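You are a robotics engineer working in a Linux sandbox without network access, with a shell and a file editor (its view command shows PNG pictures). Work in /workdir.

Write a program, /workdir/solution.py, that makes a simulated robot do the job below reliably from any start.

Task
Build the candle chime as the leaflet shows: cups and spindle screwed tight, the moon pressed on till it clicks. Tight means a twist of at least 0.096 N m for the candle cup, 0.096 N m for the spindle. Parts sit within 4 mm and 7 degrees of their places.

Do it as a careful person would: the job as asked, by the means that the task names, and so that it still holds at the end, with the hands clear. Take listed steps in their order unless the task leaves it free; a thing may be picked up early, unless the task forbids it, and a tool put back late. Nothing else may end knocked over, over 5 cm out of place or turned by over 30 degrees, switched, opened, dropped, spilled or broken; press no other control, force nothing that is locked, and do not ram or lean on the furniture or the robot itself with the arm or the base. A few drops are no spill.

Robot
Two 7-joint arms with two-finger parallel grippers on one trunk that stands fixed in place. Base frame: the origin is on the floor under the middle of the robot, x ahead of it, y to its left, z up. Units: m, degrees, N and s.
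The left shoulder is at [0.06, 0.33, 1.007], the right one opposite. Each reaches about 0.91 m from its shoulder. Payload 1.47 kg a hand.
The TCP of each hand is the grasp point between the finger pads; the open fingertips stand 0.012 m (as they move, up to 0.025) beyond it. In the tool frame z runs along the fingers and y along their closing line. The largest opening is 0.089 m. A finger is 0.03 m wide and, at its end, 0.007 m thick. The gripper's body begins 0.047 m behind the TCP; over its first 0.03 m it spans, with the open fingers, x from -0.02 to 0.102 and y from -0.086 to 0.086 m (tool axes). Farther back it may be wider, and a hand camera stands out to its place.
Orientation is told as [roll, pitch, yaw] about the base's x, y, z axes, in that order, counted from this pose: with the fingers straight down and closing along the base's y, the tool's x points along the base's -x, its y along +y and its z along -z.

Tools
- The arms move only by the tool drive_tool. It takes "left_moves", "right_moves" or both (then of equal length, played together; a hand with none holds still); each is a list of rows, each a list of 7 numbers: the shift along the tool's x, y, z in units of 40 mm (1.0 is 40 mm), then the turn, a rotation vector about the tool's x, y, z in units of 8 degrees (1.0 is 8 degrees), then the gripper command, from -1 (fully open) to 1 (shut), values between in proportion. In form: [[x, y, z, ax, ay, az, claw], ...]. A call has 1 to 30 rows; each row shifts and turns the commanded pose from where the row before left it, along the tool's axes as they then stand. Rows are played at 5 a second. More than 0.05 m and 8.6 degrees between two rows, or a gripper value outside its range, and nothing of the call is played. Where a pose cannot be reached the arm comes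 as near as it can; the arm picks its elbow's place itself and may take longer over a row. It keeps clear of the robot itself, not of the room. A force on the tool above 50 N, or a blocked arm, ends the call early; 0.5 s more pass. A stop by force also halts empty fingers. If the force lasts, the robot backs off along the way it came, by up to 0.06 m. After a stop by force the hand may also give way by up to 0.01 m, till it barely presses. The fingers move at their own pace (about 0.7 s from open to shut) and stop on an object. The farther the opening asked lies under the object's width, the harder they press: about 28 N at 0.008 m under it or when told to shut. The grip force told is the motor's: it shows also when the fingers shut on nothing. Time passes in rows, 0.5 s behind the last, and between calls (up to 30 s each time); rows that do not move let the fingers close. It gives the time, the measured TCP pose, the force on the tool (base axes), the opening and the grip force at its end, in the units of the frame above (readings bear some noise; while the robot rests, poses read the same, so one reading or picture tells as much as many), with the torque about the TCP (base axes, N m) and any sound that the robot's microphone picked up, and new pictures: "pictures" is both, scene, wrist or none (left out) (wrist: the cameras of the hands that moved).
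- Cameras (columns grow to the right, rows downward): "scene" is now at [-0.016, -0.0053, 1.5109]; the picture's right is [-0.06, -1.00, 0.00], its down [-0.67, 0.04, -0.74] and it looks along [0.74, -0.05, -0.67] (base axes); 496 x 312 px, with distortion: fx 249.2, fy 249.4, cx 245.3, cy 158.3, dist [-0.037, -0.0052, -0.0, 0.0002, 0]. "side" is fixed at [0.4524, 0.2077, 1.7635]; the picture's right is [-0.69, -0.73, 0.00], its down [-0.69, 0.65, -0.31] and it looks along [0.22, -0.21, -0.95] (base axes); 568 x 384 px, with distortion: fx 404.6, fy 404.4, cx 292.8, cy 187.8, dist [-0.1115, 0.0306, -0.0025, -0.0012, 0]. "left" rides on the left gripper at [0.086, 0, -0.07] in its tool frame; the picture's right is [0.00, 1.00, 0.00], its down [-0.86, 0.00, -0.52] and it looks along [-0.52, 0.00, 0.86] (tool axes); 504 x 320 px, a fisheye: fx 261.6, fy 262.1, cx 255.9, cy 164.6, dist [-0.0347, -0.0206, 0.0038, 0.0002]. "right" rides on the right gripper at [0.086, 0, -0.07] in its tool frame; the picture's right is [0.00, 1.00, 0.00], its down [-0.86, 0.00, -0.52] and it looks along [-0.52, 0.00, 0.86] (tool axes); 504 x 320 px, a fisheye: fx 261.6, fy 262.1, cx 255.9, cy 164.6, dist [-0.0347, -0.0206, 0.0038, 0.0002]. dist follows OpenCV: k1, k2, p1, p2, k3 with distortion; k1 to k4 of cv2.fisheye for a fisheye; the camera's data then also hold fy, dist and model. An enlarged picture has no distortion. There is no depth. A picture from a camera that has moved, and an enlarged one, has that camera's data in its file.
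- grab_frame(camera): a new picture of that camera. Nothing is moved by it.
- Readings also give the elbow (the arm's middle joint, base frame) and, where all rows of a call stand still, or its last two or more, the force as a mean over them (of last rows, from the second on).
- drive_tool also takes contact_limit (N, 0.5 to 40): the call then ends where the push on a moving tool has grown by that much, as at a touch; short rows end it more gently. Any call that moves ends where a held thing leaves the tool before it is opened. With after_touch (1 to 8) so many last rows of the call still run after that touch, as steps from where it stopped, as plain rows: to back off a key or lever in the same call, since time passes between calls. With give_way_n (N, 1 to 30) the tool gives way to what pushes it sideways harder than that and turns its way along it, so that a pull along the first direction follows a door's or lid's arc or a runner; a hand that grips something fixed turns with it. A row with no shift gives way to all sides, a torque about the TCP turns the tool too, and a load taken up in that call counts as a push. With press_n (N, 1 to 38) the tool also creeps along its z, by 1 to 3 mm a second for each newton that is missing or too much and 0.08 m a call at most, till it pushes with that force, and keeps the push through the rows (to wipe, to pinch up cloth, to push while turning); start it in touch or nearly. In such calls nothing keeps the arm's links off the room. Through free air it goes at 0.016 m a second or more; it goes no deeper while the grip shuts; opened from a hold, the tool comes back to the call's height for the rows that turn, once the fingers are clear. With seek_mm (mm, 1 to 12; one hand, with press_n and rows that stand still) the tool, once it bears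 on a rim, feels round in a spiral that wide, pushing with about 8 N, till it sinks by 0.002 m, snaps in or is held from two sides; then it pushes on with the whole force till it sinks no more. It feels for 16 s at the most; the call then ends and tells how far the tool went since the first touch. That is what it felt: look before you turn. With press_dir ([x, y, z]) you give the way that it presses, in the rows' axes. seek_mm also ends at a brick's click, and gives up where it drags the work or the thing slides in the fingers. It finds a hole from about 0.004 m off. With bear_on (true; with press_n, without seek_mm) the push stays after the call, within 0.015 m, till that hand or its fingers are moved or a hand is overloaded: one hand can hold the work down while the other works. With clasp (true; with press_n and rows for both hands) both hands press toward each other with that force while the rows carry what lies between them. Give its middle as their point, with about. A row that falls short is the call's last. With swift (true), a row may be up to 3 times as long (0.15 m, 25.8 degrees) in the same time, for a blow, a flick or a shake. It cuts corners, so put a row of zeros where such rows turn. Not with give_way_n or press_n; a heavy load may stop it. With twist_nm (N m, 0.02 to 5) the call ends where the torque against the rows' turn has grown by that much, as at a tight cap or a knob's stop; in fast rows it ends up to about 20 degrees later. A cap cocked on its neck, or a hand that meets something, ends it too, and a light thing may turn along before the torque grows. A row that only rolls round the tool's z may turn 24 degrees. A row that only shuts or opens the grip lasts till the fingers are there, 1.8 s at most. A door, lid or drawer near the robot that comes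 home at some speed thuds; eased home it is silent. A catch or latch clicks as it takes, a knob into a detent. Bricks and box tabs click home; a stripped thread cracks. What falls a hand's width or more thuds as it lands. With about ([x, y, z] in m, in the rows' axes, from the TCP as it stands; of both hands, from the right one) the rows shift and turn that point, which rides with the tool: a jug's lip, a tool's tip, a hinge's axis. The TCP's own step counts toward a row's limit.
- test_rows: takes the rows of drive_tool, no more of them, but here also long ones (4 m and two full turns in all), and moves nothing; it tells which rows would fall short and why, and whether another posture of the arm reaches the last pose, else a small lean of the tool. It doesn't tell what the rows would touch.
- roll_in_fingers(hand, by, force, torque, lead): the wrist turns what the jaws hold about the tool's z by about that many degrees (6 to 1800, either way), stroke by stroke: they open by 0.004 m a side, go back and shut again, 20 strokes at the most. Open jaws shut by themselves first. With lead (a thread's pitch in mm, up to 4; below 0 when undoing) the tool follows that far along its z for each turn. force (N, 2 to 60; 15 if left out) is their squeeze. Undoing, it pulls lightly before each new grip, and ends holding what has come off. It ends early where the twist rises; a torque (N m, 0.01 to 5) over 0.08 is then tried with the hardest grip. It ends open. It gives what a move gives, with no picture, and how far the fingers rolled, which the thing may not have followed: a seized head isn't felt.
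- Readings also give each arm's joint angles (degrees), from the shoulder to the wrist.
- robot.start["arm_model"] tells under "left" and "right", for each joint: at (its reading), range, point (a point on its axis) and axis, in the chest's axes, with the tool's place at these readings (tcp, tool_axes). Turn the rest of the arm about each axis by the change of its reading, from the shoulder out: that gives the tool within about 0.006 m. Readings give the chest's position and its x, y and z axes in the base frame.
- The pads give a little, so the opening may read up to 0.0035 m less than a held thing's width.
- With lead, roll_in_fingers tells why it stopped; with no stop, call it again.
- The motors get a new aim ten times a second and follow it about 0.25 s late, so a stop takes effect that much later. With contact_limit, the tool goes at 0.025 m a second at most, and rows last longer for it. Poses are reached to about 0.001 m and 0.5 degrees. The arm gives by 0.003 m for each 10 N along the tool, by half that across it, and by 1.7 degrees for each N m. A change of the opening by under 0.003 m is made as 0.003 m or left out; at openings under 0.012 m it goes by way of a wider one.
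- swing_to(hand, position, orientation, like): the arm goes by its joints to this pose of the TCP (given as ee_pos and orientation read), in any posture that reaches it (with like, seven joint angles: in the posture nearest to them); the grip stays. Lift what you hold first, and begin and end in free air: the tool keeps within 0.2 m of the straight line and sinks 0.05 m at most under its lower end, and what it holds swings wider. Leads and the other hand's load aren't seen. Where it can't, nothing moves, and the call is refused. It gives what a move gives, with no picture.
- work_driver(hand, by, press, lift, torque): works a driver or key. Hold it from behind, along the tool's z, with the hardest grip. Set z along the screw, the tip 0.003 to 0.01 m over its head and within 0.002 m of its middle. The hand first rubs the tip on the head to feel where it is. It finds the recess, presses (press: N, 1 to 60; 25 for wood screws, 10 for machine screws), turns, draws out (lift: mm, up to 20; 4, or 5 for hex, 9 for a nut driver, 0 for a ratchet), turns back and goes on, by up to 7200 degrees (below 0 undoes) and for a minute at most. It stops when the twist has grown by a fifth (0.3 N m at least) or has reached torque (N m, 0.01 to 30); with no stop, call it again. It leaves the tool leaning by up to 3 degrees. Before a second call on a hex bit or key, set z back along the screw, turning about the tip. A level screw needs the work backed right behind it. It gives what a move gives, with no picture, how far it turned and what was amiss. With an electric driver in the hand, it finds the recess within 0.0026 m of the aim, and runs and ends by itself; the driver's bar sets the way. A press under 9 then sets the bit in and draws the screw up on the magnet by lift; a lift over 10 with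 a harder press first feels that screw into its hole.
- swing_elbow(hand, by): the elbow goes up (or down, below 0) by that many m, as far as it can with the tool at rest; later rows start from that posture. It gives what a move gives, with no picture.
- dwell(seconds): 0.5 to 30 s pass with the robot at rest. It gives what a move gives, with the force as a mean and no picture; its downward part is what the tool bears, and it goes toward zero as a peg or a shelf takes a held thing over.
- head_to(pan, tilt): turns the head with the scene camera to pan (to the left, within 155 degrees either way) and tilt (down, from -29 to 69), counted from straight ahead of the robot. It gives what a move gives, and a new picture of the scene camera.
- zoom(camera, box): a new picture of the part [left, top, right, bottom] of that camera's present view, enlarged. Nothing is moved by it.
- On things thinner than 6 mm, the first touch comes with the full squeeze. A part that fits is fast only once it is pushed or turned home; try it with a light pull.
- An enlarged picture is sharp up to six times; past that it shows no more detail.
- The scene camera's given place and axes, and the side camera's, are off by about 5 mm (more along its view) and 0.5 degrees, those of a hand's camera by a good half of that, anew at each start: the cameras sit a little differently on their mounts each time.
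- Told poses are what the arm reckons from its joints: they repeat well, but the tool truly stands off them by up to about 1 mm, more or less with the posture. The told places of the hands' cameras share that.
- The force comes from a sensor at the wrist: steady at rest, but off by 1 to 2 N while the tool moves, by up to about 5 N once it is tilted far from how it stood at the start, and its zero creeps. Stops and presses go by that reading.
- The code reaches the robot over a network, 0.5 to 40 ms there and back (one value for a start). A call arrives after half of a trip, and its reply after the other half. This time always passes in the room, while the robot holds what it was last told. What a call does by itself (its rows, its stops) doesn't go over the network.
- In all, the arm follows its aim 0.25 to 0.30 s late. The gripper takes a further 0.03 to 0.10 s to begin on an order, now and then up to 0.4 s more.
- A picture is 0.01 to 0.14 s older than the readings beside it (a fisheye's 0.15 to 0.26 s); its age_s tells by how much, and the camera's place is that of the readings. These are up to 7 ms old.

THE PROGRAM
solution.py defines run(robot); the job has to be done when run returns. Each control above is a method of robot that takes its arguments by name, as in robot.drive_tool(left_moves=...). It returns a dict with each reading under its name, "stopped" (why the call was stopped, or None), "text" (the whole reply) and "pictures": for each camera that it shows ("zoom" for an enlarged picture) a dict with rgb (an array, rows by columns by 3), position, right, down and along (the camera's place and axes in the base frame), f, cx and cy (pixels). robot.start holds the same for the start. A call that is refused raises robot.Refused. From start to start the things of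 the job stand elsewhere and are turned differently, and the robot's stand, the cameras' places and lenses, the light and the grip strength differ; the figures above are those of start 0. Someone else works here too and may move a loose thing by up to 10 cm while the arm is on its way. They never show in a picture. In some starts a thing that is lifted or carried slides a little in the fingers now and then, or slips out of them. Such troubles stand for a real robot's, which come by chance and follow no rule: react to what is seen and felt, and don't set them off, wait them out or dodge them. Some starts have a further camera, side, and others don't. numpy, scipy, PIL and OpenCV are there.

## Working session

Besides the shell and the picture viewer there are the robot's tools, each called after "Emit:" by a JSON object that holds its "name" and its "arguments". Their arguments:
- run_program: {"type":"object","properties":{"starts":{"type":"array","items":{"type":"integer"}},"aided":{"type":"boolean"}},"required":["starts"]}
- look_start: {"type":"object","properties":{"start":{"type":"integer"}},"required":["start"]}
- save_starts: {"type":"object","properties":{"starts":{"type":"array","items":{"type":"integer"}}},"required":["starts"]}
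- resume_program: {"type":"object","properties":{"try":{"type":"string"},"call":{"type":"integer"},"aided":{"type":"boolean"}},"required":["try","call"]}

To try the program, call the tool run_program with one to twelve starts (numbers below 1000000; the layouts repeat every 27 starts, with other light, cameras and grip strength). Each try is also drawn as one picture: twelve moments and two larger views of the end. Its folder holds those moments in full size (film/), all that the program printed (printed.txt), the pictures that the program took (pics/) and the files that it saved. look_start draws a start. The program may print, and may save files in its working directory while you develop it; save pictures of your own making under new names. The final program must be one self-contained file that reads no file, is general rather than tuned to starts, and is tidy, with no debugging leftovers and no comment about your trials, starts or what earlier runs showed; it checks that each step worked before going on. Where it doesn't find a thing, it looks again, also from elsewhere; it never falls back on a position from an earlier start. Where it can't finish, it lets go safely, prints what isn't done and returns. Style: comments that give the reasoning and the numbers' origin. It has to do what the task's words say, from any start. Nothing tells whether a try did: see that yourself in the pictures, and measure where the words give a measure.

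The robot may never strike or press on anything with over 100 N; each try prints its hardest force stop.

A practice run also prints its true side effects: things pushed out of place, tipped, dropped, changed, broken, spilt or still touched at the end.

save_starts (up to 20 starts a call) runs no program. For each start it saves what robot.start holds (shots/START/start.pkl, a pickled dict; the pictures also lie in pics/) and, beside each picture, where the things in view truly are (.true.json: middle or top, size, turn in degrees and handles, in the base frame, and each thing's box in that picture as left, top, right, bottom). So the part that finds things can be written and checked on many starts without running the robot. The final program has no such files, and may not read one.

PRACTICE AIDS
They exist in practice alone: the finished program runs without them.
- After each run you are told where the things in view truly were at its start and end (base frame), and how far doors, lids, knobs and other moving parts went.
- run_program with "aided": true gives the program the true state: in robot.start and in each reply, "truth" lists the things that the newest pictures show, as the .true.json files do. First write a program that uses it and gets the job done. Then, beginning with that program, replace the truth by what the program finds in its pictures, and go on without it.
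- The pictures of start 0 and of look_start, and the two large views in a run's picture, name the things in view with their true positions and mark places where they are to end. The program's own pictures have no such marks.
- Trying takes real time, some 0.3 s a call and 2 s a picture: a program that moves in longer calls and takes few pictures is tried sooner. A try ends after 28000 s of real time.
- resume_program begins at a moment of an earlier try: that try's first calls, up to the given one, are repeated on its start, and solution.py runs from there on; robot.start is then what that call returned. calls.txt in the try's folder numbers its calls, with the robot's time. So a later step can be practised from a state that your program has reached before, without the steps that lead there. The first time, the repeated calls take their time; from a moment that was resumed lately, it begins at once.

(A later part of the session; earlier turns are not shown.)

```bash
cd /workdir; cat src/d_arm.py
```

```text
# ---------------------------------------------------------------------- arms

WIDEST = 89             # mm: the grippers' largest opening
ROW = (0.04, 8)         # drive_tool's units of shift and turn; also the longest row used here
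SETTLE = 3              # rows that stand still before a picture: the arm is 0.3 s late, the picture 0.26 s old
STAND_OFF = 55 * MM     # from here the hand's camera sees a part past the fingertips
UPPER_ARM, FOREARM, WRIST_OFFSET, HAND_LENGTH = 0.2977, 0.3512, 0.076, 0.247    # from robot.start["arm_model"]
SAG = 15 * MM           # of the elbow under its highest place; swing_elbow itself leaves up to 10
FOREARM_KINK = 12.75    # the forearm's own axis lies this far under the line from elbow to wrist
OPEN_FINGERS = Mesh(*[box(14.7, 3.9, -25.6, 11.8, (-0.5, y)) for y in (-48.5, 48.5)])   # in the tool's frame
CORNERS = grid((0, 1), (0, 1), (0, 1))
CUBE = Mesh(box(0.5, 0.5, 0, 1, (0.5, 0.5))).triangles / MM


def tool_axes(heading, lean):
    """The tool with its x (the camera's side) at this bearing and its fingers leaned that way from straight down."""
    return turn(x=180, y=-lean, z=heading)


def fingertip(opening):
    """How far the fingertips stand beyond the TCP (mm): they swing on links of 55 mm, from 12 when open to 25."""
    return np.sqrt(55 ** 2 - (opening / 2 - 8.8) ** 2) - 30


def hand_boxes(opening):
    """The hand as boxes (low and high corner, in the tool's frame) that count on both sides of y = 0.

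    The sizes come from the gripper's description and from pictures that one hand took of the other.
    """
    h, t = opening / 2, fingertip(opening)
    boxes = [(-15, h, t - 11, 15, h + 7.5, t), (-15, h, t - 43, 15, h + 14, t - 11),                    # finger
             (-14, h + 3, t - 72, 14, h + 22, t - 43), (-8, h + 20, t - 72, 8, h + 34, t - 50),         # its root
             (-8, 35, t - 83 - 0.44 * h, 8, 54 + 0.76 * h, t - 61),                                     # its links
             (-23, -54, -62, 34, 54, -47), (-29, -54, -90, 37, 54, -62), (-38, -54, -165, 40, 54, -90),  # body
             (-58, -20, -122, -30, 20, -81), (-48, -48, -300, 48, 48, -165),                            # plug, wrist
             (73, -15, -104, 115, 15, -62), (38, -6, -128, 80, 6, -95)]                                 # camera
    zero = 0 * vector(h)    # gives every corner the shape of a stack of openings
    return np.stack([np.stack([vector(*b[:3]) + zero, vector(*b[3:]) + zero], -2) for b in boxes], -3) * MM


def solids(bodies):
    """Every box of the bodies, mirror images too, as a pose that also stretches the unit cube to it."""
    stretched = []
    for T, boxes in bodies:
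        for low, high in boxes:
            for y in {low[1], -high[1]}:
                stretched.append(T @ pose((low[0], y, low[2]), np.diag(high - low)))
    return np.array(stretched)


def filling(bodies, step=12 * MM):
    """Points that fill the bodies."""
    return np.concatenate([apply(S, grid(*(np.linspace(0, 1, 2 + int(side / step)) for side in length(S[:3, :3].T))))
                           for S in solids(bodies)])


def gaps(T, boxes, points):
    """For each pose of a body, how far each point lies outside its boxes (below 0 inside), along the freest axis."""
    columns = np.c_[points, np.ones(len(points))].T.astype(np.float32)      # single precision, for speed
    x, y, z = np.moveaxis(inverse(T)[:, :3].astype(np.float32) @ columns, 1, 0)
    y, nearest = np.abs(y), np.inf
    middles, halves = (np.moveaxis(v, (-2, -1), (0, 1))[..., None].astype(np.float32)
                       for v in (boxes.mean(-2), np.ptp(boxes, axis=-2) / 2))
    for m, h in zip(middles, halves):
        outside = np.maximum(np.maximum(abs(x - m[0]) - h[0], abs(y - m[1]) - h[1]), abs(z - m[2]) - h[2])
        nearest = np.minimum(nearest, outside)
    return nearest


class Space:
    """What a hand must keep clear of: the ground, and balls that are smallest near the places of work."""

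    def __init__(self, ground, points, places):
        def cells(p):
            far = length(p[:, None] - np.array(places)).min(1)
            return np.select([far < 0.03, far < 0.07, far < 0.15], [2, 4, 8], 16) * MM

        self.ground = ground or (lambda p: np.full(p.shape[:-1], -1.0))
        # The ground itself needs no balls, except along its steps.
        points = points[points[:, 2] > self.ground(points[:, None] + around(0, 3 * MM)).min(1) + 0.5 * MM]
        self.points = thinned(points, cells(points))
        self.radii, self.tree = (0.6 * cells(self.points)).astype(np.float32), KDTree(self.points)

    def clearance(self, arm, T, opening, laden=True):
        """For each of a stack of tool poses, the least gap of hand, forearm and load to anything; exact up to 40 mm."""
        least, opening = np.full(len(T), np.inf), np.broadcast_to(opening, len(T))
        for i in range(0, len(T), 32):
            rows = slice(i, i + 32)
            for frames, boxes in arm.bodies(T[rows], opening[rows])[:2 + laden]:
                corners = boxes[..., CORNERS, (0, 1, 2)].reshape(boxes.shape[:-3] + (-1, 3))
                corners = apply(frames, np.concatenate([corners, corners * (1, -1, 1)], -2))
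                near = ((self.points > corners.min((0, 1)) - 0.05) & (self.points < corners.max((0, 1)) + 0.05)).all(1)
                least[rows] = np.min([least[rows], (corners[..., 2] - self.ground(corners)).min(1),
                                      (gaps(frames, boxes, self.points[near]) - self.radii[near]).min(1, initial=1)], 0)
        return least

    def room(self, points):
        """The gap from each point to the nearest ball."""
        distance, nearest = self.tree.query(points)
        return distance - self.radii[nearest]

    def blocked(self, eyes, target, near):
        """Per eye, the degrees by which a ball reaches into the cone of sight. Balls near the target don't count."""
        distance = length(self.points - target)
        rays, distance = unit(self.points - target)[distance > near], distance[distance > near]
        off = np.arccos(np.clip(unit(eyes - target) @ rays.T, -1, 1)) / DEG
        return ((12 - off) * (distance < length(eyes - target)[:, None])).max(1, initial=0)


class Arm:
    def __init__(self, robot, name):
        self.robot, self.name, self.reading = robot, name, robot.start
        self.shoulder = np.add(robot.start["arm_model"][name]["point"][1], robot.start["chest position"])
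        self.aim, self.opening = self.told, WIDEST      # what the arm was last told to do
        self.camera = Camera(robot, name, self.told)
        self.plan = None                                # set while the fingers are round a part
        self.trail = self.aim[None]                     # the corners of its last way through free air
        self.load = None                                # the carried thing; its first link is where the tool stands
        self.heard = ""                                 # the sounds during its moves

    def read(self, what):
        return np.array(self.reading[f"{self.name}_{what}"])

    @property
    def told(self):
        return move(*self.read("ee_pos")) @ turn(*self.read("orientation")) @ turn(y=180)

    @property
    def width(self):
        return self.read("width") / MM

    @property
    def holds(self):
        """Whether the fingers read the planned width, less what the pads give: up to 3.5 mm, little on thin things."""
        width = self.plan.grip.width
        return max(width - 4, width / 3) < self.width < width + 2

    @property
    def flipped(self):
        """Whether the upper arm or the wrist is bent backward; then the links are not where they are reckoned to be."""
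        upper_arm, wrist = self.read("joint angles")[[1, 5]]
        return upper_arm < -10 or wrist < 0

    @property
    def in_hand(self):
        """The load's pose in the tool's frame."""
        return inverse(self.load.links[0].pose) @ self.load.pose

    @property
    def home(self):
        """Over the table's near side, too high to hide anything on it from the head's camera."""
        return move(0.59, 1.2 * self.shoulder[1], self.shoulder[2] + 0.04) @ tool_axes(0, 0)

    def links(self, T):
        """Elbow, wrist, the forearm's axis and the wrist offset's direction, with the elbow up as the arm keeps it."""
        z = T[..., :3, 2]
        flange = T[..., :3, 3] - HAND_LENGTH * z
        axis = flange - self.shoulder
        for _ in range(4):
            offset = unit(axis - dot(axis, z)[..., None] * z)
            wrist = flange - WRIST_OFFSET * offset
            span, out = length(wrist - self.shoulder)[..., None], unit(wrist - self.shoulder)
            up = unit(UP - out * out[..., 2:])
            rise = np.arccos(np.clip((UPPER_ARM ** 2 + span ** 2 - FOREARM ** 2) / (2 * UPPER_ARM * span), -1, 1))
            elbow = self.shoulder + UPPER_ARM * (np.cos(rise) * out + np.sin(rise) * up)
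            fall = np.arcsin(np.clip(UPPER_ARM * np.sin(rise) / FOREARM, -1, 1)) + FOREARM_KINK * DEG
            axis = np.cos(fall) * out - np.sin(fall) * up
        return elbow, wrist, axis, offset

    def strain(self, T):
        """0 where the arm reaches the pose with ease, 1 at the edge of what it can follow, more beyond.

        The edges: the arm nearly stretched (0.649 m) or folded, the upper arm nearly upright or the wrist
        nearly straight (there joints spin wildly), and the two rolling joints near their stops at 175 degrees.
        """
        elbow, wrist, axis, offset = self.links(T)
        z, span = T[..., :3, 2], length(wrist - self.shoulder)
        forward = dot(elbow - self.shoulder, unit((wrist - self.shoulder) * (1, 1, 0)))
        bend = angle(axis, z)
        forearm_roll = angle_about(axis, np.cross(UP, wrist - self.shoulder), np.cross(axis, z))
        hand_roll = angle_about(z, offset, T[..., :3, 0])
        return np.max([0 * span, (span - 0.585) / 0.04, (0.3 - span) / 0.05, (0.06 - forward) / 0.05,
                       (40 - bend) / 18, (bend - 130) / 20,
                       (abs(forearm_roll) - 125) / 30, (abs(hand_roll) - 140) / 22], 0)

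    def bodies(self, T, opening):
        """Hand, forearm and load as pairs of pose and boxes. The forearm's radius is 45 mm, plus room for its sag."""
        elbow, wrist, *_ = self.links(T)
        along = unit(elbow - wrist)
        across = unit(np.cross(UP, along))
        bodies = [(T, hand_boxes(opening)),
                  (pose(wrist, np.stack([along, across, np.cross(along, across)], -1)),
                   np.array([[(-0.06, -0.06, -0.06), (FOREARM, 0.06, 0.06)]]))]
        if self.load:
            half = np.ptp(self.load.mesh.skin, axis=0) / 2
            bodies.append((T @ self.in_hand @ pose(self.load.mesh.middle), np.array([[-half, half]])))
        return bodies

    def play(self, poses=(), rest=0, **limits):
        """Drives through the poses, then stands still for some rows. Tells whether it got to the last one."""
        poses = np.array([self.aim, *poses])
        poses = np.concatenate([poses, np.repeat(poses[-1:], rest, 0)])
        poses[:, :3, 3] = poses[:, :3, 3].round(4)      # as the robot does after each row; else small steps get lost
        steps = inverse(poses[:-1]) @ poses[1:]
        claw = np.full(len(steps), 1 - 2 * self.opening / WIDEST)
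        rows = np.c_[steps[:, :3, 3] / ROW[0], rotvec(steps) / DEG / ROW[1], claw]
        for i in range(0, len(rows), 30):       # the most that a call takes
            self.reading = self.robot.drive_tool(**{f"{self.name}_moves": rows[i:i + 30].tolist()}, **limits)
            self.aim = poses[min(i + 30, len(rows))]
            self.heard += str(self.reading.get("heard") or "")
            distance, twist = apart(self.aim, self.told)
            short = self.reading["stopped"] or distance > 4 * MM or twist > 2   # four times the arm's usual miss
            if short:
                self.aim = self.told
            if self.load and not self.holds:
                kind, self.load = self.load.kind, None
                raise Trouble(f"the {kind.name} has left the fingers")
            if short:
                return False
        return True

    def slide(self, goal, step=ROW[0], rest=0, **limits):
        """A straight move; its speed is five steps a second."""
        return self.play(line(self.aim, goal, step), rest, **limits)

    def set_fingers(self, opening, then=(), **limits):
        """Moves the fingers and, once they are there, drives through the poses."""
        self.opening = float(opening)
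        return self.play([self.aim, *then], **limits)

    def reach(self, plan, thing):
        """From standing off, puts the open fingers round the thing."""
        self.plan, goal = plan, thing.pose @ plan.hold
        self.slide(goal @ move(z=-0.85 * STAND_OFF))
        # A touch in the last 3 mm, on the ground or on a shoulder of the part, still leaves a good grip.
        if not self.slide(goal, 4 * MM, contact_limit=5) and apart(self.told, goal)[0] > 3 * MM:
            raise Trouble(f"the fingers are stopped on their way to the {thing.kind.name}")

    def squeeze(self, then=(), **limits):
        """Shuts the fingers on the part; the full force comes 8 mm under its width."""
        self.set_fingers(max(0, self.plan.grip.width - 9), then, **limits)
        if not self.holds:
            raise Trouble(f"the fingers shut to {self.width:.0f} mm instead of {self.plan.grip.width:.0f}")

    def carry(self, kind):
        """Counts the part as riding with the tool. It can slip about the middle of where the pads bear."""
        pads = pose(apply(inverse(self.plan.hold), self.plan.centre[None])[0])
        self.load = Thing(kind, [Link(self.told), Link(pads), Link(inverse(self.plan.hold @ pads))])

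    def withdraw(self):
        """Opens the fingers and draws them back from the part."""
        opening, self.plan, self.load = self.plan.opening, None, None
        self.set_fingers(opening, line(self.aim, self.aim @ move(z=-STAND_OFF), 10 * MM), rest=SETTLE)

    def feel(self, point, after=()):
        """The force on the tool at rest, and its torque about the point, after driving through some poses."""
        self.play(after, rest=3)
        force = self.read("mean force")
        return force, self.read("torque") + np.cross(self.told[:3, 3] - point, force)

    def swing_home(self):
        """Goes home by the joints, into the posture that the strain is reckoned for. Needs free air on the way."""
        self.reading = self.robot.swing_to(hand=self.name, position=self.home[:3, 3].tolist(), orientation=[0, 0, 180],
                                           like=[-8, 20, 0, 85, 0, 75, -8])
        self.aim = self.told

    def leg(self, poses):
        """Through how many of the poses the arm gets before its elbow sags; at least two, so that it gets on.

        The arm follows its rows by the smallest steps of its joints, and that lets the elbow drift aside and down.
        """
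        model, chest = self.robot.start["arm_model"][self.name], self.robot.start["chest position"]
        points, axes = np.add(model["point"], chest), np.array(model["axis"])
        tool = pose(np.add(model["tcp"], chest), np.transpose(model["tool_axes"]))
        changes = (self.read("joint angles") - model["at"]) * DEG
        for count, goal in enumerate(poses):
            for j, change in enumerate(changes):
                T = pose(points[j], spin(unit(axes[j]) * change)) @ pose(-points[j])
                points[j:], axes[j:], tool = apply(T, points[j:]), axes[j:] @ T[:3, :3].T, T @ tool
            if count >= 2 and self.links(tool)[0][2] - points[3, 2] > SAG + 5 * MM:
                return count
            jacobian = np.c_[np.cross(axes, tool[:3, 3] - points), axes].T
            changes = np.linalg.pinv(jacobian) @ np.r_[goal[:3, 3] - tool[:3, 3], rotvec(goal @ inverse(tool))]
        return len(poses)

    def raise_elbow(self):
        """Brings a sagging elbow back up, where strain and clearance expect it."""
        rise = self.links(self.aim)[0][2] - self.read("elbow")[2]
        if rise > SAG:
            self.reading = self.robot.swing_elbow(hand=self.name, by=float(rise))
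            self.aim = self.told
            self.play(rest=SETTLE)

    def route(self, goal, space, count):
        """The corners of the quickest free way to the goal among so many random poses, by a lazily checked road map."""
        ends, opening = np.array([self.aim, goal]), self.width
        between = line(*ends, 0.005, 1)
        between = between[RANDOM.integers(len(between), size=count)]
        between[1::3, :3, :3] = tool_axes(*RANDOM.uniform((-130, 0), (130, 30), (count // 3, 2)).T)[:, :3, :3]
        between[2::3] = between[2::3] @ turn(*RANDOM.normal(0, 30, (3, count // 3)))
        between = pose(RANDOM.uniform((-0.2, -0.1, -0.02), (0.03, 0.1, 0.16), (count, 3))) @ between
        # The narrow places are at the ends, so more poses lie round them, turned much as they are.
        near = shift(RANDOM.normal((0, 0, -0.03, 0, 0, 0), leeway(45, 6), (count // 2, 6)))
        near = ends[np.arange(count // 2) % 2] @ near
        aside = [*grid((-0.07, 0, 0.07), (-0.07, 0, 0.07), (0.01,)), *(d * UP for d in (0.03, 0.08, 0.15))]
        nodes = np.concatenate([ends, self.trail, *(pose(step) @ ends for step in aside),
                                *(ends @ move(z=-d) for d in (0.04, 0.1)), between, near])
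        at_ends = space.clearance(self, ends, opening), np.maximum(self.strain(ends), 1)

        def penalty(poses):
            """A gap of 20 mm is wanted, since the arm cuts corners; near the ends, only as much as they leave."""
            distance, twist = apart(poses[:, None], ends)
            away = distance + twist * DEG * 0.05
            wanted = np.minimum((at_ends[0] + 0.15 * away).min(1), 20 * MM)
            gap = space.clearance(self, poses, opening)
            bearable = (at_ends[1] - 3 * away).max(1).clip(1) + 0.05
            fatal = (gap < np.minimum(wanted - MM, 3 * MM)) | (self.strain(poses) > bearable)
            # A load stays over the table and low, above all near the edge, so that a slip is a short fall onto the mat.
            (x, _, z), (end_x, _, end_z), near_side = poses[:, :3, 3].T, ends[:, :3, 3].T, self.home[0, 3]
            risk = np.maximum([min(*end_x, near_side) - x, (z - end_z.max()) / 4,
                               (np.minimum(z - end_z.min() - 0.06, 0.06) + near_side - x) / 4], 0).sum(0)
            return (np.maximum(wanted - gap, 0) / (6 * MM)) ** 2 + bool(self.load) * (risk / 0.02) ** 2 + 1e4 * fatal

        nodes = nodes[(penalty(nodes) < 1e4) | (np.arange(len(nodes)) < 2)]
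        distance, twist = apart(nodes[:, None], nodes)
        costs, checked = np.maximum(distance / ROW[0], twist / ROW[1]) + 2, set()      # in rows; two for each corner
        while True:
            totals, previous = dijkstra(costs, indices=1, return_predecessors=True)
            path = [0]
            while path[-1] != 1:
                path.append(previous[path[-1]])
            unchecked = [edge for edge in itertools.pairwise(path) if edge not in checked]
            if totals[0] >= 1e4:
                return None
            if not unchecked:
                return nodes[path[1:]]
            i, j = unchecked[0]
            poses = line(nodes[i], nodes[j], 0.012, 5)
            blocked = penalty(poses[::5]).max() >= 1e4      # a first glance spares most of the work
            costs[i, j] = costs[j, i] = costs[i, j] + (1e4 if blocked else penalty(poses).sum())
            checked |= {(i, j), (j, i)}
```

```bash
cd /workdir; cat src/e_world.py
```

```text
# --------------------------------------------------------------------- world

SEEN = 0.3      # the least share of a thing's outline on edges for it to count as there; a mirroring bell gives 0.4
CLEARLY_SEEN = 0.5      # a true fit gives 0.6 to 0.9, a part's pose that is some mm off 0.45 at most
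POSE_ERROR = leeway(0.5, 0.08)  # how far a tool stands off its told pose: up to 1 mm, by the robot's description


class World:
    """The robot, and all that it knows of the table."""

    def __init__(self, robot):
        self.robot, self.arms = robot, [Arm(robot, "left"), Arm(robot, "right")]
        self.head_stand = camera_pose(robot.start["pictures"]["scene"])
        self.head = Camera(robot, "scene", self.head_stand)
        self.base, self.tray, self.table = None, None, 0.0
        self.built, self.loose, self.stands, self.clutter = [], [], [], np.zeros((0, 3))
        self.surveyed, self.refuted = False, []

    def other(self, arm):
        return self.arms[arm is self.arms[0]]

    @property
    def things(self):
        return [thing for thing in (self.base, *self.built, *self.stands, *self.loose) if thing]

    def ground(self, points):
        """The height of table, mat or base plate under the points.

        The leaflet stands behind the tray and walls may stand beside it: there the ground counts as rising steeply.
        """
        height = np.full(points.shape[:-1], self.table)
        if self.tray:
            beyond = abs(apply(inverse(self.tray.pose), points)[..., :2]) - TRAY_HALF
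            height += MAT_HEIGHT * (beyond < 0).all(-1)
            behind = (beyond[..., 0] - 0.03) * (points[..., 0] > self.tray.pose[0, 3])
            beside = np.minimum(beyond[..., 1] - 0.2, abs(points[..., 1]) - 0.52)
            height += 7 * np.maximum(behind, 0) + 20 * np.maximum(beside, 0)
        if self.base:
            height += PLATE[1] * (length(points[..., :2] - self.base.pose[:2, 3]) < PLATE[0])
        return height

    def space(self, places, arm=None, without=(), extra=()):
        """The obstacles round the places; with an arm named, the other arm is one of them."""
        things = [thing for thing in (self.tray, *self.things) if thing and thing not in without]
        points = [self.clutter, *extra, *(thing.skin for thing in things)]
        if arm:
            other = self.other(arm)
            points.append(filling(other.bodies(other.aim, other.width)))
        return Space(self.ground, np.concatenate(points), places)

    def screens(self):
        """The hands' triangles."""
        boxes = solids([(arm.told, hand_boxes(arm.width)) for arm in self.arms])
        return apply(boxes[:, None], CUBE).reshape(-1, 3, 3)

    def shoot(self, arm, points, stand=None):
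        """A picture of the points from the arm's camera or, with no arm, from the head's."""
        if arm is None:
            return self.head.shoot(Link(self.head_stand), points, self.screens())
        return arm.camera.shoot(stand or Link(arm.told), points, self.screens())

    def travel(self, arm, goal, rest=SETTLE):
        """Takes the tool to the goal through free air. If the other arm bars the way, that goes home first."""
        other = self.other(arm)
        for count in (60, 120, 120, 240):
            if arm.flipped and self.drive(arm, arm.home, count, 0):
                arm.swing_home()
            distance, twist = apart(arm.told, goal)
            if distance < 1.5 * MM and twist < 1:
                return
            if self.drive(arm, goal, count, rest) and not arm.flipped:
                return
            note(self.robot, 'no way', arm.name, count, arm.reading['stopped'])
            if count > 60 and not other.plan and apart(other.aim, other.home)[0] > 0.01:
                self.drive(other, other.home, count, 0)
        raise Trouble(f"the {arm.name} hand finds no free way ({arm.reading['stopped']})")

    def drive(self, arm, goal, count, rest):
        """Searches a way among so many poses and follows it; tells whether the tool got to the goal."""
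        corners = arm.route(goal, self.space([arm.aim[:3, 3], goal[:3, 3]], arm), count)
        if corners is None:
            return False
        arm.trail = np.array([arm.aim, *corners])
        # A row that stands still at each corner lets the arm catch up.
        poses, arrived = [T for a, b in itertools.pairwise(arm.trail) for T in (*line(a, b, *ROW), b)][:-1], True
        while poses and arrived:
            count = arm.leg(poses)
            arrived, poses = arm.play(poses[:count], rest * (count == len(poses))), poses[count:]
            arm.raise_elbow()
        arm.aim = arm.told
        return arrived

    def viewpoint(self, arm, target, space, wish, near=0.03):
        """A free tool pose whose camera sees the target, as the wish (a cost of tool pose and eye) likes best."""
        def tool(rows):
            heading, lean, tilt, down, aside, distance = rows.T
            T = tool_axes(heading, lean) @ turn(x=tilt)
            eye = target - (T @ turn(x=aside, y=-down))[:, :3, 2] * distance[:, None]
            return pose(eye - T[:, :3, :3] @ arm.camera.pose[:3, 3]) @ T, eye

        def cost(rows, bar):
            T, eye = tool(rows)
            distance, twist = apart(T, arm.aim)
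            strain = arm.strain(T)
            total = wish(T, eye) + strain ** 2 + 100 * np.maximum(strain - 0.9, 0) + distance + twist / 200
            open_ = total < min(bar, 15)
            gap = space.clearance(arm, T[open_], arm.width)
            total[open_] += np.maximum(25 * MM - gap, 0) / MM + space.blocked(eye[open_], target, near) / 3
            return total + 100 * ~open_

        # The camera looks 31 degrees off the tool's z; from 12 to 40 the fingers are out of the way.
        rows, value = search(cost, (-180, -60, -60, 12, -25, 0.13), (180, 80, 60, 40, 25, 0.5))
        if value > 15:
            raise Trouble(f"the {arm.name} camera finds no view")
        return tool(rows[None])[0][0]

    def go_home(self, arm):
        self.travel(arm, arm.home, rest=0)

    def find_base(self):
        """Finds the base's round plate with the head camera, at whatever height its size tells."""
        for pan in (0, 25, -25):
            self.head_stand = camera_pose(self.robot.head_to(pan=pan, tilt=47)["pictures"]["scene"])
            spots = grid(np.arange(0.4, 1, 0.008), np.arange(-0.5, 0.5, 0.008), np.arange(0.6, 0.95, 0.03))
            view = self.shoot(None, spots[::97])
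            pieces = view.outline(BASE.mesh, pose(spots.mean(0)), None, 50)
            scores = [view.agreement(BASE.mesh, pieces, pose(some), 2).mean(1) for some in np.array_split(spots, 50)]
            base = Thing(BASE, [Link(pose(spots[np.concatenate(scores).argmax()]))])
            adjust([base], [view], {base.links[0]: leeway(50)})
            view = self.shoot(None, around(base.middle, 0.11))
            adjust([base], [view], {base.links[0]: leeway(50)}, width=8)
            scan_spin(base, [view], 45)
            if adjust([base], [view], {base.links[0]: leeway(20, (0, 0, 5))})[0][0] > 0.4:
                self.base, self.table = base, base.pose[2, 3] - MAT_HEIGHT
                base.links[0].accept()
                return
        raise Trouble("the chime's base is not to be seen")

    def calibrate_hand(self, arm):
        """Finds where the hand's camera truly sits from where it sees the open fingers, and gives views of the base."""
        base, views = self.base, []
        ahead = bearing(base.middle - arm.shoulder)
        for heading, lean in ((-100, 35), (0, 20), (100, 10)):
            axes = tool_axes(ahead + heading * np.sign(ahead), lean)

            def wish(T, eye):
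                return apart(T, axes)[1] / 10 + 20 * length(eye - base.middle)

            self.travel(arm, self.viewpoint(arm, base.middle, self.space([base.middle], arm), wish, near=0.2))
            views.append(self.shoot(arm, around(base.middle, 0.105)))
            if len(views) == 1:
                fingers = Thing(None, [Link(arm.told)], OPEN_FINGERS)
                tips = apply(arm.told, around(0, (0.02, 0.055, 0.015)))
                view = arm.camera.shoot(Link(arm.told), tips, np.zeros((0, 3, 3)))
                if locate(fingers, [view], leeway(10)) < 0.25:
                    raise Trouble(f"the {arm.name} camera does not see its fingers")
                arm.camera.mount.nominal = inverse(fingers.pose) @ arm.told @ arm.camera.mount.pose
                views[0].update()
                locate(base, views, leeway(30, (0, 0, 1)))
        self.go_home(arm)
        return views

    def calibrate(self):
        """Finds base and tray, and with them how the three cameras truly sit on their mounts."""
        self.find_base()
        base, seen_by_head = self.base, self.base.pose
        # Till the table has been looked at, all that is up to 0.15 m over it counts as taken.
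        self.clutter = base.middle + grid(np.arange(-0.2, 0.3, 0.02), np.arange(-0.5, 0.5, 0.02), [0.15])
        views = [view for arm in self.arms for view in self.calibrate_hand(arm)]
        # Only with the right mounts do views from a differently turned hand agree on the base.
        leeways = {base.links[0]: leeway(5, (0, 0, 2)), **{arm.camera.mount: leeway(0.5, 0.4) for arm in self.arms},
                   **{view.links[0]: POSE_ERROR for view in views}}
        if adjust([base], views, leeways, width=10)[0][0] < 0.4:
            raise Trouble("the cameras do not agree on the base")
        for link in leeways:
            link.accept()
        self.table = base.pose[2, 3] - MAT_HEIGHT
        self.head.mount.nominal = inverse(self.head_stand) @ base.pose @ inverse(seen_by_head) @ self.head_stand

    def overview(self):
        """Pictures of the tray and the table round it: three from the head, and two from above with each hand."""
        middle = (self.tray or self.base).pose[:3, 3]
        for arm in self.arms:
            self.go_home(arm)
        views = [self.shoot(None, around(middle + (-0.02, y, 0), (0.22, 0.1, 0))) for y in (0.26, 0, -0.26)]
        for arm in self.arms:
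            for y in (0.35, 0.12):
                # A little elsewhere each time, so that what was hidden once comes into view.
                y += RANDOM.uniform(-0.08, 0.04) * bool(self.tray)
                target = middle + (-0.01, np.sign(arm.shoulder[1]) * y, 0)

                # From this height and lean the table's depth just fits between the fingers and the picture's top.
                def wish(T, eye):
                    return 40 * length(eye - target - 0.48 * UP) + apart(T, tool_axes(0, 18))[1] / 8

                self.travel(arm, self.viewpoint(arm, target, self.space([target], arm), wish, near=0.2))
                views.append(self.shoot(arm, around(target, (0.21, 0.17, 0))))
            self.go_home(arm)
        return views

    def spots(self, step):
        """Places on the ground where a part may lie: the tray, and the table in front and beside."""
        x, y = TRAY_HALF
        spots = grid(np.arange(-x - 0.06, x + 0.02, step), np.arange(-y - 0.16, y + 0.16, step), [0])
        spots = apply(self.tray.pose, spots)
        spots[:, 2] = self.ground(spots)
        return spots

    def find_tray(self, views):
        """Finds the tray under the base; learns by it the head camera's mount and how each camera sees colours."""
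        by_hands = [view for view in views if self.head.mount not in view.links]
        tray = Thing(TRAY, [Link(pose(self.base.pose[:3, 3]))])
        if locate(tray, by_hands, leeway((120, 120, 0), (0, 0, 5)), [self.base]) < 0.4:
            raise Trouble("the tray is not to be seen")
        adjust([tray, self.base], views, {tray.links[0]: leeway((3, 3, 0), (0, 0, 0.5)), self.head.mount: leeway(10, 1),
                                          **{view.links[0]: POSE_ERROR for view in by_hands}}, width=8)
        self.tray = tray
        spots = self.spots(0.01)
        for camera in (self.head, *(arm.camera for arm in self.arms)):
            own = [view for view in views if camera.mount in view.links]
            for name, height in (("table", 0), ("mat", MAT_HEIGHT), ("brass", MAT_HEIGHT + PLATE[1])):
                points = spots[abs(spots[:, 2] - self.table - height) < MM]
                seen = [sample(view.chroma, view.pixels(points))[view.shows(view.pixels(points))] for view in own]
                camera.palette[name] = np.median(np.concatenate(seen), 0)
            # The kit's other colours are measured against its brass, so that a colour cast drops out.
            brass = camera.palette["brass"]
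            camera.palette.update(silver=brass - (0.19, 0.58), wood=brass - (0.02, 0.38))

    def take_stock(self, views):
        """Finds all that is not built in. What is still seen where it was needs no search."""
        def there(thing):
            others = [other for other in self.things if other is not thing]
            return likeness(thing.kind, thing.pose[None], views, 2 * MM, others)[0] > LIKELY

        def explain(thing):
            for view in views:
                view.explain(thing.triangles)

        def found(thing, among):
            among.append(thing)
            explain(thing)

        spots, slotted = self.spots(0.004), [kind for kind, _ in SLOTS.values()]
        self.stands = [stand for stand in self.stands if stand.kind is None or there(stand)]
        # A part stays on its own holder; the slots of the stands are looked at anew.
        self.loose = [thing for thing in self.loose if (thing.kind not in slotted if thing.sunk else there(thing))]
        for view in views:
            view.explain(view.screens_of([thing for thing in self.things if thing.kind not in SLOTS]))
        for kind, (held_kind, slots) in SLOTS.items():
            stand = next((stand for stand in self.stands if stand.kind is kind), None)
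            if stand is None:
                stand = seek(kind, views, spots[spots[:, 2] > self.table], self.things)
                if stand is None:
                    raise Trouble(f"the {kind.name} is not to be seen")
                self.stands.append(stand)
            for x in slots:
                thing = Thing(held_kind, [Link(stand.pose @ move(x * MM, 0, held_kind.raised * MM))])
                thing.sunk = held_kind.sunk
                if held_kind.period:
                    scan_spin(thing, views, held_kind.period / 2, [stand])
                # By its outline alone, since the stars mirror the wood.
                if adjust([thing], views, {thing.links[0]: slack(thing, 1)}, 2, self.things)[0][0] > 0.5:
                    found(thing, self.loose)
            explain(stand)
        for kind, count in COUNTS.items():
            for _ in range(count - sum(thing.kind is kind for thing in self.things)):
                thing = seek(kind, views, spots, self.things, self.refuted)
                if thing is None:
                    break
                found(thing, self.loose)
                T = thing.pose
                raised = T[2, 3] - self.ground(T[None, :3, 3])[0]
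                if kind.holder and angle(T[:3, 2], UP) < 20 and raised > (kind.raised - 4) * MM:
                    thing.sunk = kind.sunk
                    found(Thing(None, [Link(T)], kind.holder), self.stands)

        # What is left that is neither table nor mat, such as a cloth, counts as a heap 60 mm high.
        spots = self.spots(0.008) + 0.025 * UP
        pixels = [view.pixels(spots) for view in views]
        seen = sum(sample(view.free, p) for view, p in zip(views, pixels))
        odd = sum(sample(view.free * (1 - view.paint["table"] - view.paint["wood"] - view.paint["mat"]), p)
                  for view, p in zip(views, pixels))
        spots = spots[(odd > np.maximum(1.5, 0.7 * seen)) & (spots[:, 0] > self.tray.pose[0, 3] - TRAY_HALF[0])]
        self.clutter = np.concatenate([spots + height * UP for height in (-0.015, 0, 0.015, 0.03)])

    def follow_tray(self, views):
        """Tray and base stand loose too: each may have been pushed a little, or moved by 10 cm with all on it."""
        base, tray, near = self.base, Thing(TRAY, [Link(self.tray.pose)]), leeway((4, 4, 0), (0, 0, 3))
        elsewhere = locate(tray, views, leeway((110, 110, 0), (0, 0, 5)), self.things)
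        if elsewhere > locate(self.tray, views, near / 2, self.things) + 0.1:
            for thing in (base, *self.stands, *self.loose):
                thing.links[0].nominal = tray.pose @ inverse(self.tray.pose) @ thing.links[0].nominal
            self.tray = tray
        if locate(base, views, near, self.built) < SEEN:
            locate(base, views, leeway((110, 110, 0)))
            scan_spin(base, views, 45, self.built)
            if locate(base, views, near, self.built) < SEEN:
                raise Trouble("the base is not to be seen")

    def survey(self):
        """Looks over the whole table, unless nothing unforeseen has happened since the last time."""
        if self.surveyed:
            return
        views = self.overview()
        if self.tray is None:
            self.find_tray(views)
        self.follow_tray(views)
        self.take_stock(views)
        self.surveyed = True
```

```bash
cd /workdir; cat src/f_plan.py
```

```text
# ------------------------------------------------------------------ planning

HOVER = 15 * MM         # over the top of a seat, while the part's place in the fingers is still unsure


@dataclass
class Plan:
    """How one arm holds a part along a path."""
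    arm: Arm
    grip: Grip
    centre: np.ndarray      # of where the pads bear, in the part's frame
    hold: np.ndarray        # the tool's pose in the part's frame
    opening: float          # mm, to reach round the part and to let go of it
    path: np.ndarray        # the part's poses, from where it is taken to where it is let go
    cost: float

    @property
    def tools(self):
        """The tool's poses along the path, and stood off from both its ends."""
        tools = self.path @ self.hold
        return np.concatenate([tools, tools[[0, -1]] @ move(z=-STAND_OFF)])


def shortfall(value, least, wanted, weight=1):
    """A cost: 0 from the wanted value up, the weight at the least, and steep and forbidding below that."""
    short = np.maximum(wanted - value, 0) / (wanted - least)
    return np.where(short > 1, FORBIDDEN * np.minimum(short, 8), weight * short ** 2)


def plan_hold(arm, kind, grip, leans, path_of, space, rival=None):
    """The best way for the arm to hold the part by this grip, leaned within a range, along one of the paths.

    path_of(rows of three numbers from 0 to 1) gives stacks of the part's poses and a cost for each.
    The rival, a Space in the part's frame, is the other hand while that holds the part too.
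    """
    points, tip = grip.points(kind.mesh), fingertip(grip.width) * MM
    skin = thinned(kind.mesh.skin, kind.mesh.radius / 20 + MM)
    backs = move(z=-STAND_OFF * np.array([0.25, 0.6, 1]))

    def decode(rows):
        heading, lean, x, z, pad_x, pad_z, margin = rows.T[:7]
        heading = 180 * (abs(heading) > 90) if grip.flat else heading
        hold = move(x, 0, z) @ tool_axes(heading, lean) @ move(-pad_x, 0, -pad_z)
        # The pads are 30 by 37 mm, less 1.5 mm for errors. The length that they bear on steadies the part.
        x, _, z = np.moveaxis(apply(inverse(hold), points), -1, 0)
        bears = np.clip(np.min([15 * MM - abs(x), tip - z, z - tip + 37 * MM], 0) / (1.5 * MM) - 0.5, 0, 1) + 1e-9
        centre = bears @ points / bears.sum(1, keepdims=True)
        steady = np.sqrt(12 * dot(bears, length(points - centre[:, None]) ** 2) / (bears.sum(1) + 0.5))
        return centre, steady, hold, grip.width + 2 * margin, *path_of(rows[:, 7:])

    def cost(rows, bar):
        centre, steady, hold, opening, path, total = decode(rows)
        whole = length(np.ptp(points, axis=0))
        total = total + shortfall(steady, min(5 * MM, 0.35 * whole), min(22 * MM, 0.9 * whole), 2)
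        # Friction alone bears the weight's torque about the closing line.
        tools = path @ hold[:, None]
        overhang = (path[:, 0, :3, :3] @ (kind.mesh.middle * UP - centre)[..., None])[..., 0]
        total += (dot(np.cross(UP, tools[:, 0, :3, 1]), overhang) / 0.02) ** 2
        # Also wanted: 7 mm between each open finger and the part, little lean, and an easy posture.
        total += shortfall(rows[:, 6], 2, 7, 0.7) + 0.3 * (wrap(rows[:, 1], 180) / 60) ** 2
        total += 0.3 * (apart(tools, arm.home)[1] / 120).mean(1) ** 2
        ends = tools[:, [0, -1]]
        tools = np.concatenate([tools, (ends[:, :, None] @ backs).reshape(len(rows), -1, 4, 4)], 1)
        total += shortfall(-arm.strain(tools).max(1), -0.9, 0, 2)

        def fits(i):
            """The part must not stand out of the gripped width near the pads."""
            return shortfall(gaps(hold[i], hand_boxes(grip.width + 5), skin).min(1), 1.2 * MM, 2.3 * MM)

        def passes(back, i):
            return shortfall(gaps(hold[i] @ back, hand_boxes(opening[i]), skin).min(1), MM, 2 * MM, 0.3)

        def clears_rival(back, width, i):
            gap = gaps(hold[i] @ back, hand_boxes(width[i]), rival.points) - rival.radii
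            return shortfall(gap.min(1), MM, 6 * MM)

        def clears(poses, width, wanted, i):
            return shortfall(space.clearance(arm, poses[i], width[i]), MM, wanted, 0.5)

        # The dearer checks come last, and only for the rows that may still win.
        shut = np.full(len(rows), grip.width)
        meetings = ((np.eye(4), shut), (np.eye(4), opening), (backs[1], opening)) if rival else ()
        checks = [fits, *(partial(clears_rival, *each) for each in meetings),
                  *(partial(passes, back) for back in backs),
                  *(partial(clears, poses, shut, 5 * MM) for poses in ends.swapaxes(0, 1)),
                  *(partial(clears, poses, opening, 6 * MM) for poses in tools.swapaxes(0, 1))]
        for check in checks:
            i = total < min(bar, np.sort(total)[:100][-1] + FORBIDDEN)
            total[i] += check(i) if i.any() else 0
            total[~i] += FORBIDDEN
        return total

    (x_low, _, z_low), (x_high, _, z_high) = points.min(0), points.max(0)
    rows, value = search(cost, (-180, leans[0], x_low, z_low, -14 * MM, tip - 30 * MM, 2.5, 0, 0, 0),
                         (180, leans[1], x_high, z_high, 14 * MM, tip, 8, 1, 1, 1), first=2000, batch=200, rounds=12)
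    centre, _, hold, opening, path, _ = decode(rows[None])
    return Plan(arm, grip, centre[0], hold[0], max(opening[0], 13), path[0], value)


def best_plan(arms, thing, grips, path_of, space, rival=None):
    """The best plan of any arm, grip and lean, likeliest first; None if none is allowed."""
    best, arms = None, sorted(arms, key=lambda arm: length(thing.middle - arm.shoulder))
    # Leans count from the part's own top, so one that lies upside down is reached half a turn further round.
    start = path_of(np.zeros((1, 3)))[0][0, 0]
    ranges = np.array(((-10, 40), (40, 95), (-75, -10))) + 180 * (start[2, 2] < -0.5)
    for leans, grip, arm in itertools.product(ranges, grips, arms):
        plan = plan_hold(arm, thing.kind, grip, leans, path_of, space, rival)
        if plan.cost < (best.cost if best else FORBIDDEN):
            best = plan
        if best and best.cost < 1.5:
            break
    return best


def lifting(thing):
    """The path that lifts the thing out of where it is."""
    start = thing.pose
    path = pose(np.outer((0, 0.5, 1), start[:3, 2] if thing.sunk else UP) * (thing.sunk * MM + HOVER)) @ start
    return lambda u: (np.repeat(path[None], len(u), 0), np.zeros(len(u)))


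def lowering(seat):
    """Paths that lower a part into the seat, turned in any way that looks the same."""
    kind, period = seat.kind, seat.kind.period

    def path_of(u):
        spins = 360 * u[:, 0] - 180
        if 0 < period < 360:
            spins = period * np.floor(spins / period)
        # A part that has no such way may go on turned all the same, at the price of turning it right later.
        price = np.minimum(abs(spins) / 5, 1 + abs(spins) / 180) * (period == 360)
        # Where the hand can't follow it all the way, a part may be let go a little early; it then slides home.
        early = u[:, 1] * min(0.3 * kind.depth, 6) * (not kind.short)
        heights = vector(kind.depth + HOVER / MM, (kind.depth + kind.short) / 2 + early, kind.short + early)
        return seat.home @ turn(z=spins[:, None]) @ move(z=heights * MM), price + early / 4
    return path_of


def carrying(thing, seat):
    """Paths that lift the thing and lower it into the seat."""
    def path_of(u):
        (up, _), (down, cost) = lifting(thing)(u), lowering(seat)(u)
        return np.concatenate([up, down], 1), cost
    return path_of


def twisting(thing, degrees):
    """Paths that turn the thing about its axis: by the degrees, or by as much of them as the arm can in one stroke."""
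    def path_of(u):
        sweep = np.sign(degrees) * np.minimum(abs(degrees), 30 + 130 * u[:, 0])
        return thing.pose @ turn(z=np.outer(sweep, np.linspace(0, 1, 7))), 4 - 4 * abs(sweep) / min(abs(degrees), 160)
    return path_of


def ease(arm, tools, opening, space, wanted):
    """What it costs the arm to be at each tool pose, and stood off from it, with the wanted gap to everything."""
    total = 0.3 * (apart(tools, arm.home)[1] / 120) ** 2
    for T in (tools, tools @ move(z=-STAND_OFF)):
        total += shortfall(-arm.strain(T), -0.9, 0, 2)
        i = total < 3 * FORBIDDEN
        total[i] += shortfall(space.clearance(arm, T[i], opening, laden=False), wanted / 4, wanted)
    return total


def rival_of(plan):
    """The hand of a plan, shut, open and on its way back, in the part's frame."""
    hands = [(plan.hold @ move(z=-back), hand_boxes(width))
             for back, width in ((0, plan.grip.width), (0, plan.opening), (0.02, plan.opening))]
    return Space(None, filling(hands, 3 * MM), [plan.centre])


def meeting(plans, kind, middle, space):
    """Where in the air, over the table near its middle, two hands can both hold the part; None if nowhere."""
    def part(rows):
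        return pose(rows[:, :3]) @ turn(*rows[:, 3:].T) @ pose(-kind.mesh.middle)

    def cost(rows, _):
        # Low, so that a slip is no long fall; and each arm on its own side, so that the forearms don't cross.
        total = 3 * (rows[:, 2] - middle[2]) + shortfall(space.room(rows[:, :3]) - kind.mesh.radius, 0.01, 0.04)
        spread = sum(np.sign(plan.arm.shoulder[1]) * plan.arm.links(part(rows) @ plan.hold)[1][:, 1] for plan in plans)
        total += shortfall(spread, 0.2, 0.4)
        return total + sum(ease(plan.arm, part(rows) @ plan.hold, plan.opening, space, 0.03) for plan in plans)

    rows, value = search(cost, np.r_[middle + (-0.13, -0.3, 0.08), -180, -90, -180],
                         np.r_[middle + (0.05, 0.3, 0.35), 180, 90, 180], first=5000, rounds=14)
    return part(rows[None])[0] if value < FORBIDDEN else None


def plan_nudge(arm, thing, space):
    """The straight push with shut fingertips that gives the thing the most room: cost, first and last tool pose."""
    skin, tip = thing.skin[::len(thing.mesh.skin) // 40], fingertip(0) * MM
    floor = space.ground(thing.middle[None])[0]
    corners = vector(*grid((-15, 15), (-7.5, 7.5)).T) * MM

    def decode(rows):
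        way, back, far, heading, lean, tilt = rows.T
        ahead, axes = turn(z=way)[:, :3, 0], tool_axes(heading, lean) @ turn(x=tilt)
        tips = thing.middle - ahead * back[:, None]
        tips[:, 2] = floor + HOVER / 2 - apply(axes, corners)[..., 2].min(1)
        return pose(tips) @ axes @ move(z=-tip), ahead, far[:, None] * ahead

    def cost(rows, _):
        start, ahead, push = decode(rows)
        gap = gaps(move(z=-HOVER / 2) @ start, hand_boxes(0), skin).min(1)
        moved = push - ahead * gap[:, None]
        # What counts is room over the thing, where the hand's body will be; and to push with the fingers' broad side.
        goal = thing.middle + moved
        total = shortfall(gap, 2 * MM, 5 * MM) + shortfall(space.room(goal + 0.06 * UP), 0.02, 0.12, 6)
        total += 2 * arm.strain(pose(goal) @ tool_axes(0, 0)) + dot(start[:, :3, 0], ahead) ** 2
        shares = np.linspace(0, 1, 5)
        total += np.max([ease(arm, pose(share * push) @ start, 0, space, 6 * MM) for share in shares], 0)
        room = np.min([space.room(skin + share * moved[:, None]).min(1) for share in shares], 0)
        total += FORBIDDEN * (room < min(space.room(skin).min() - MM, 5 * MM))
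        # It must end well on the ground that it lies on, and no nearer the table's edge, whose place is not known.
        uneven = (abs(space.ground(goal[:, None] + around(0, thing.mesh.radius)) - floor) > MM).any(1)
        return total + FORBIDDEN * (uneven | (goal[:, 0] < min(thing.middle[0], arm.home[0, 3])))

    rows, value = search(cost, (-180, 0.01, 0.03, -180, -20, -30), (180, 0.02 + thing.mesh.radius, 0.1, 180, 45, 30),
                         first=3000, rounds=12)
    start, _, push = decode(rows[None])
    return value, start[0], pose(push[0]) @ start[0]
```

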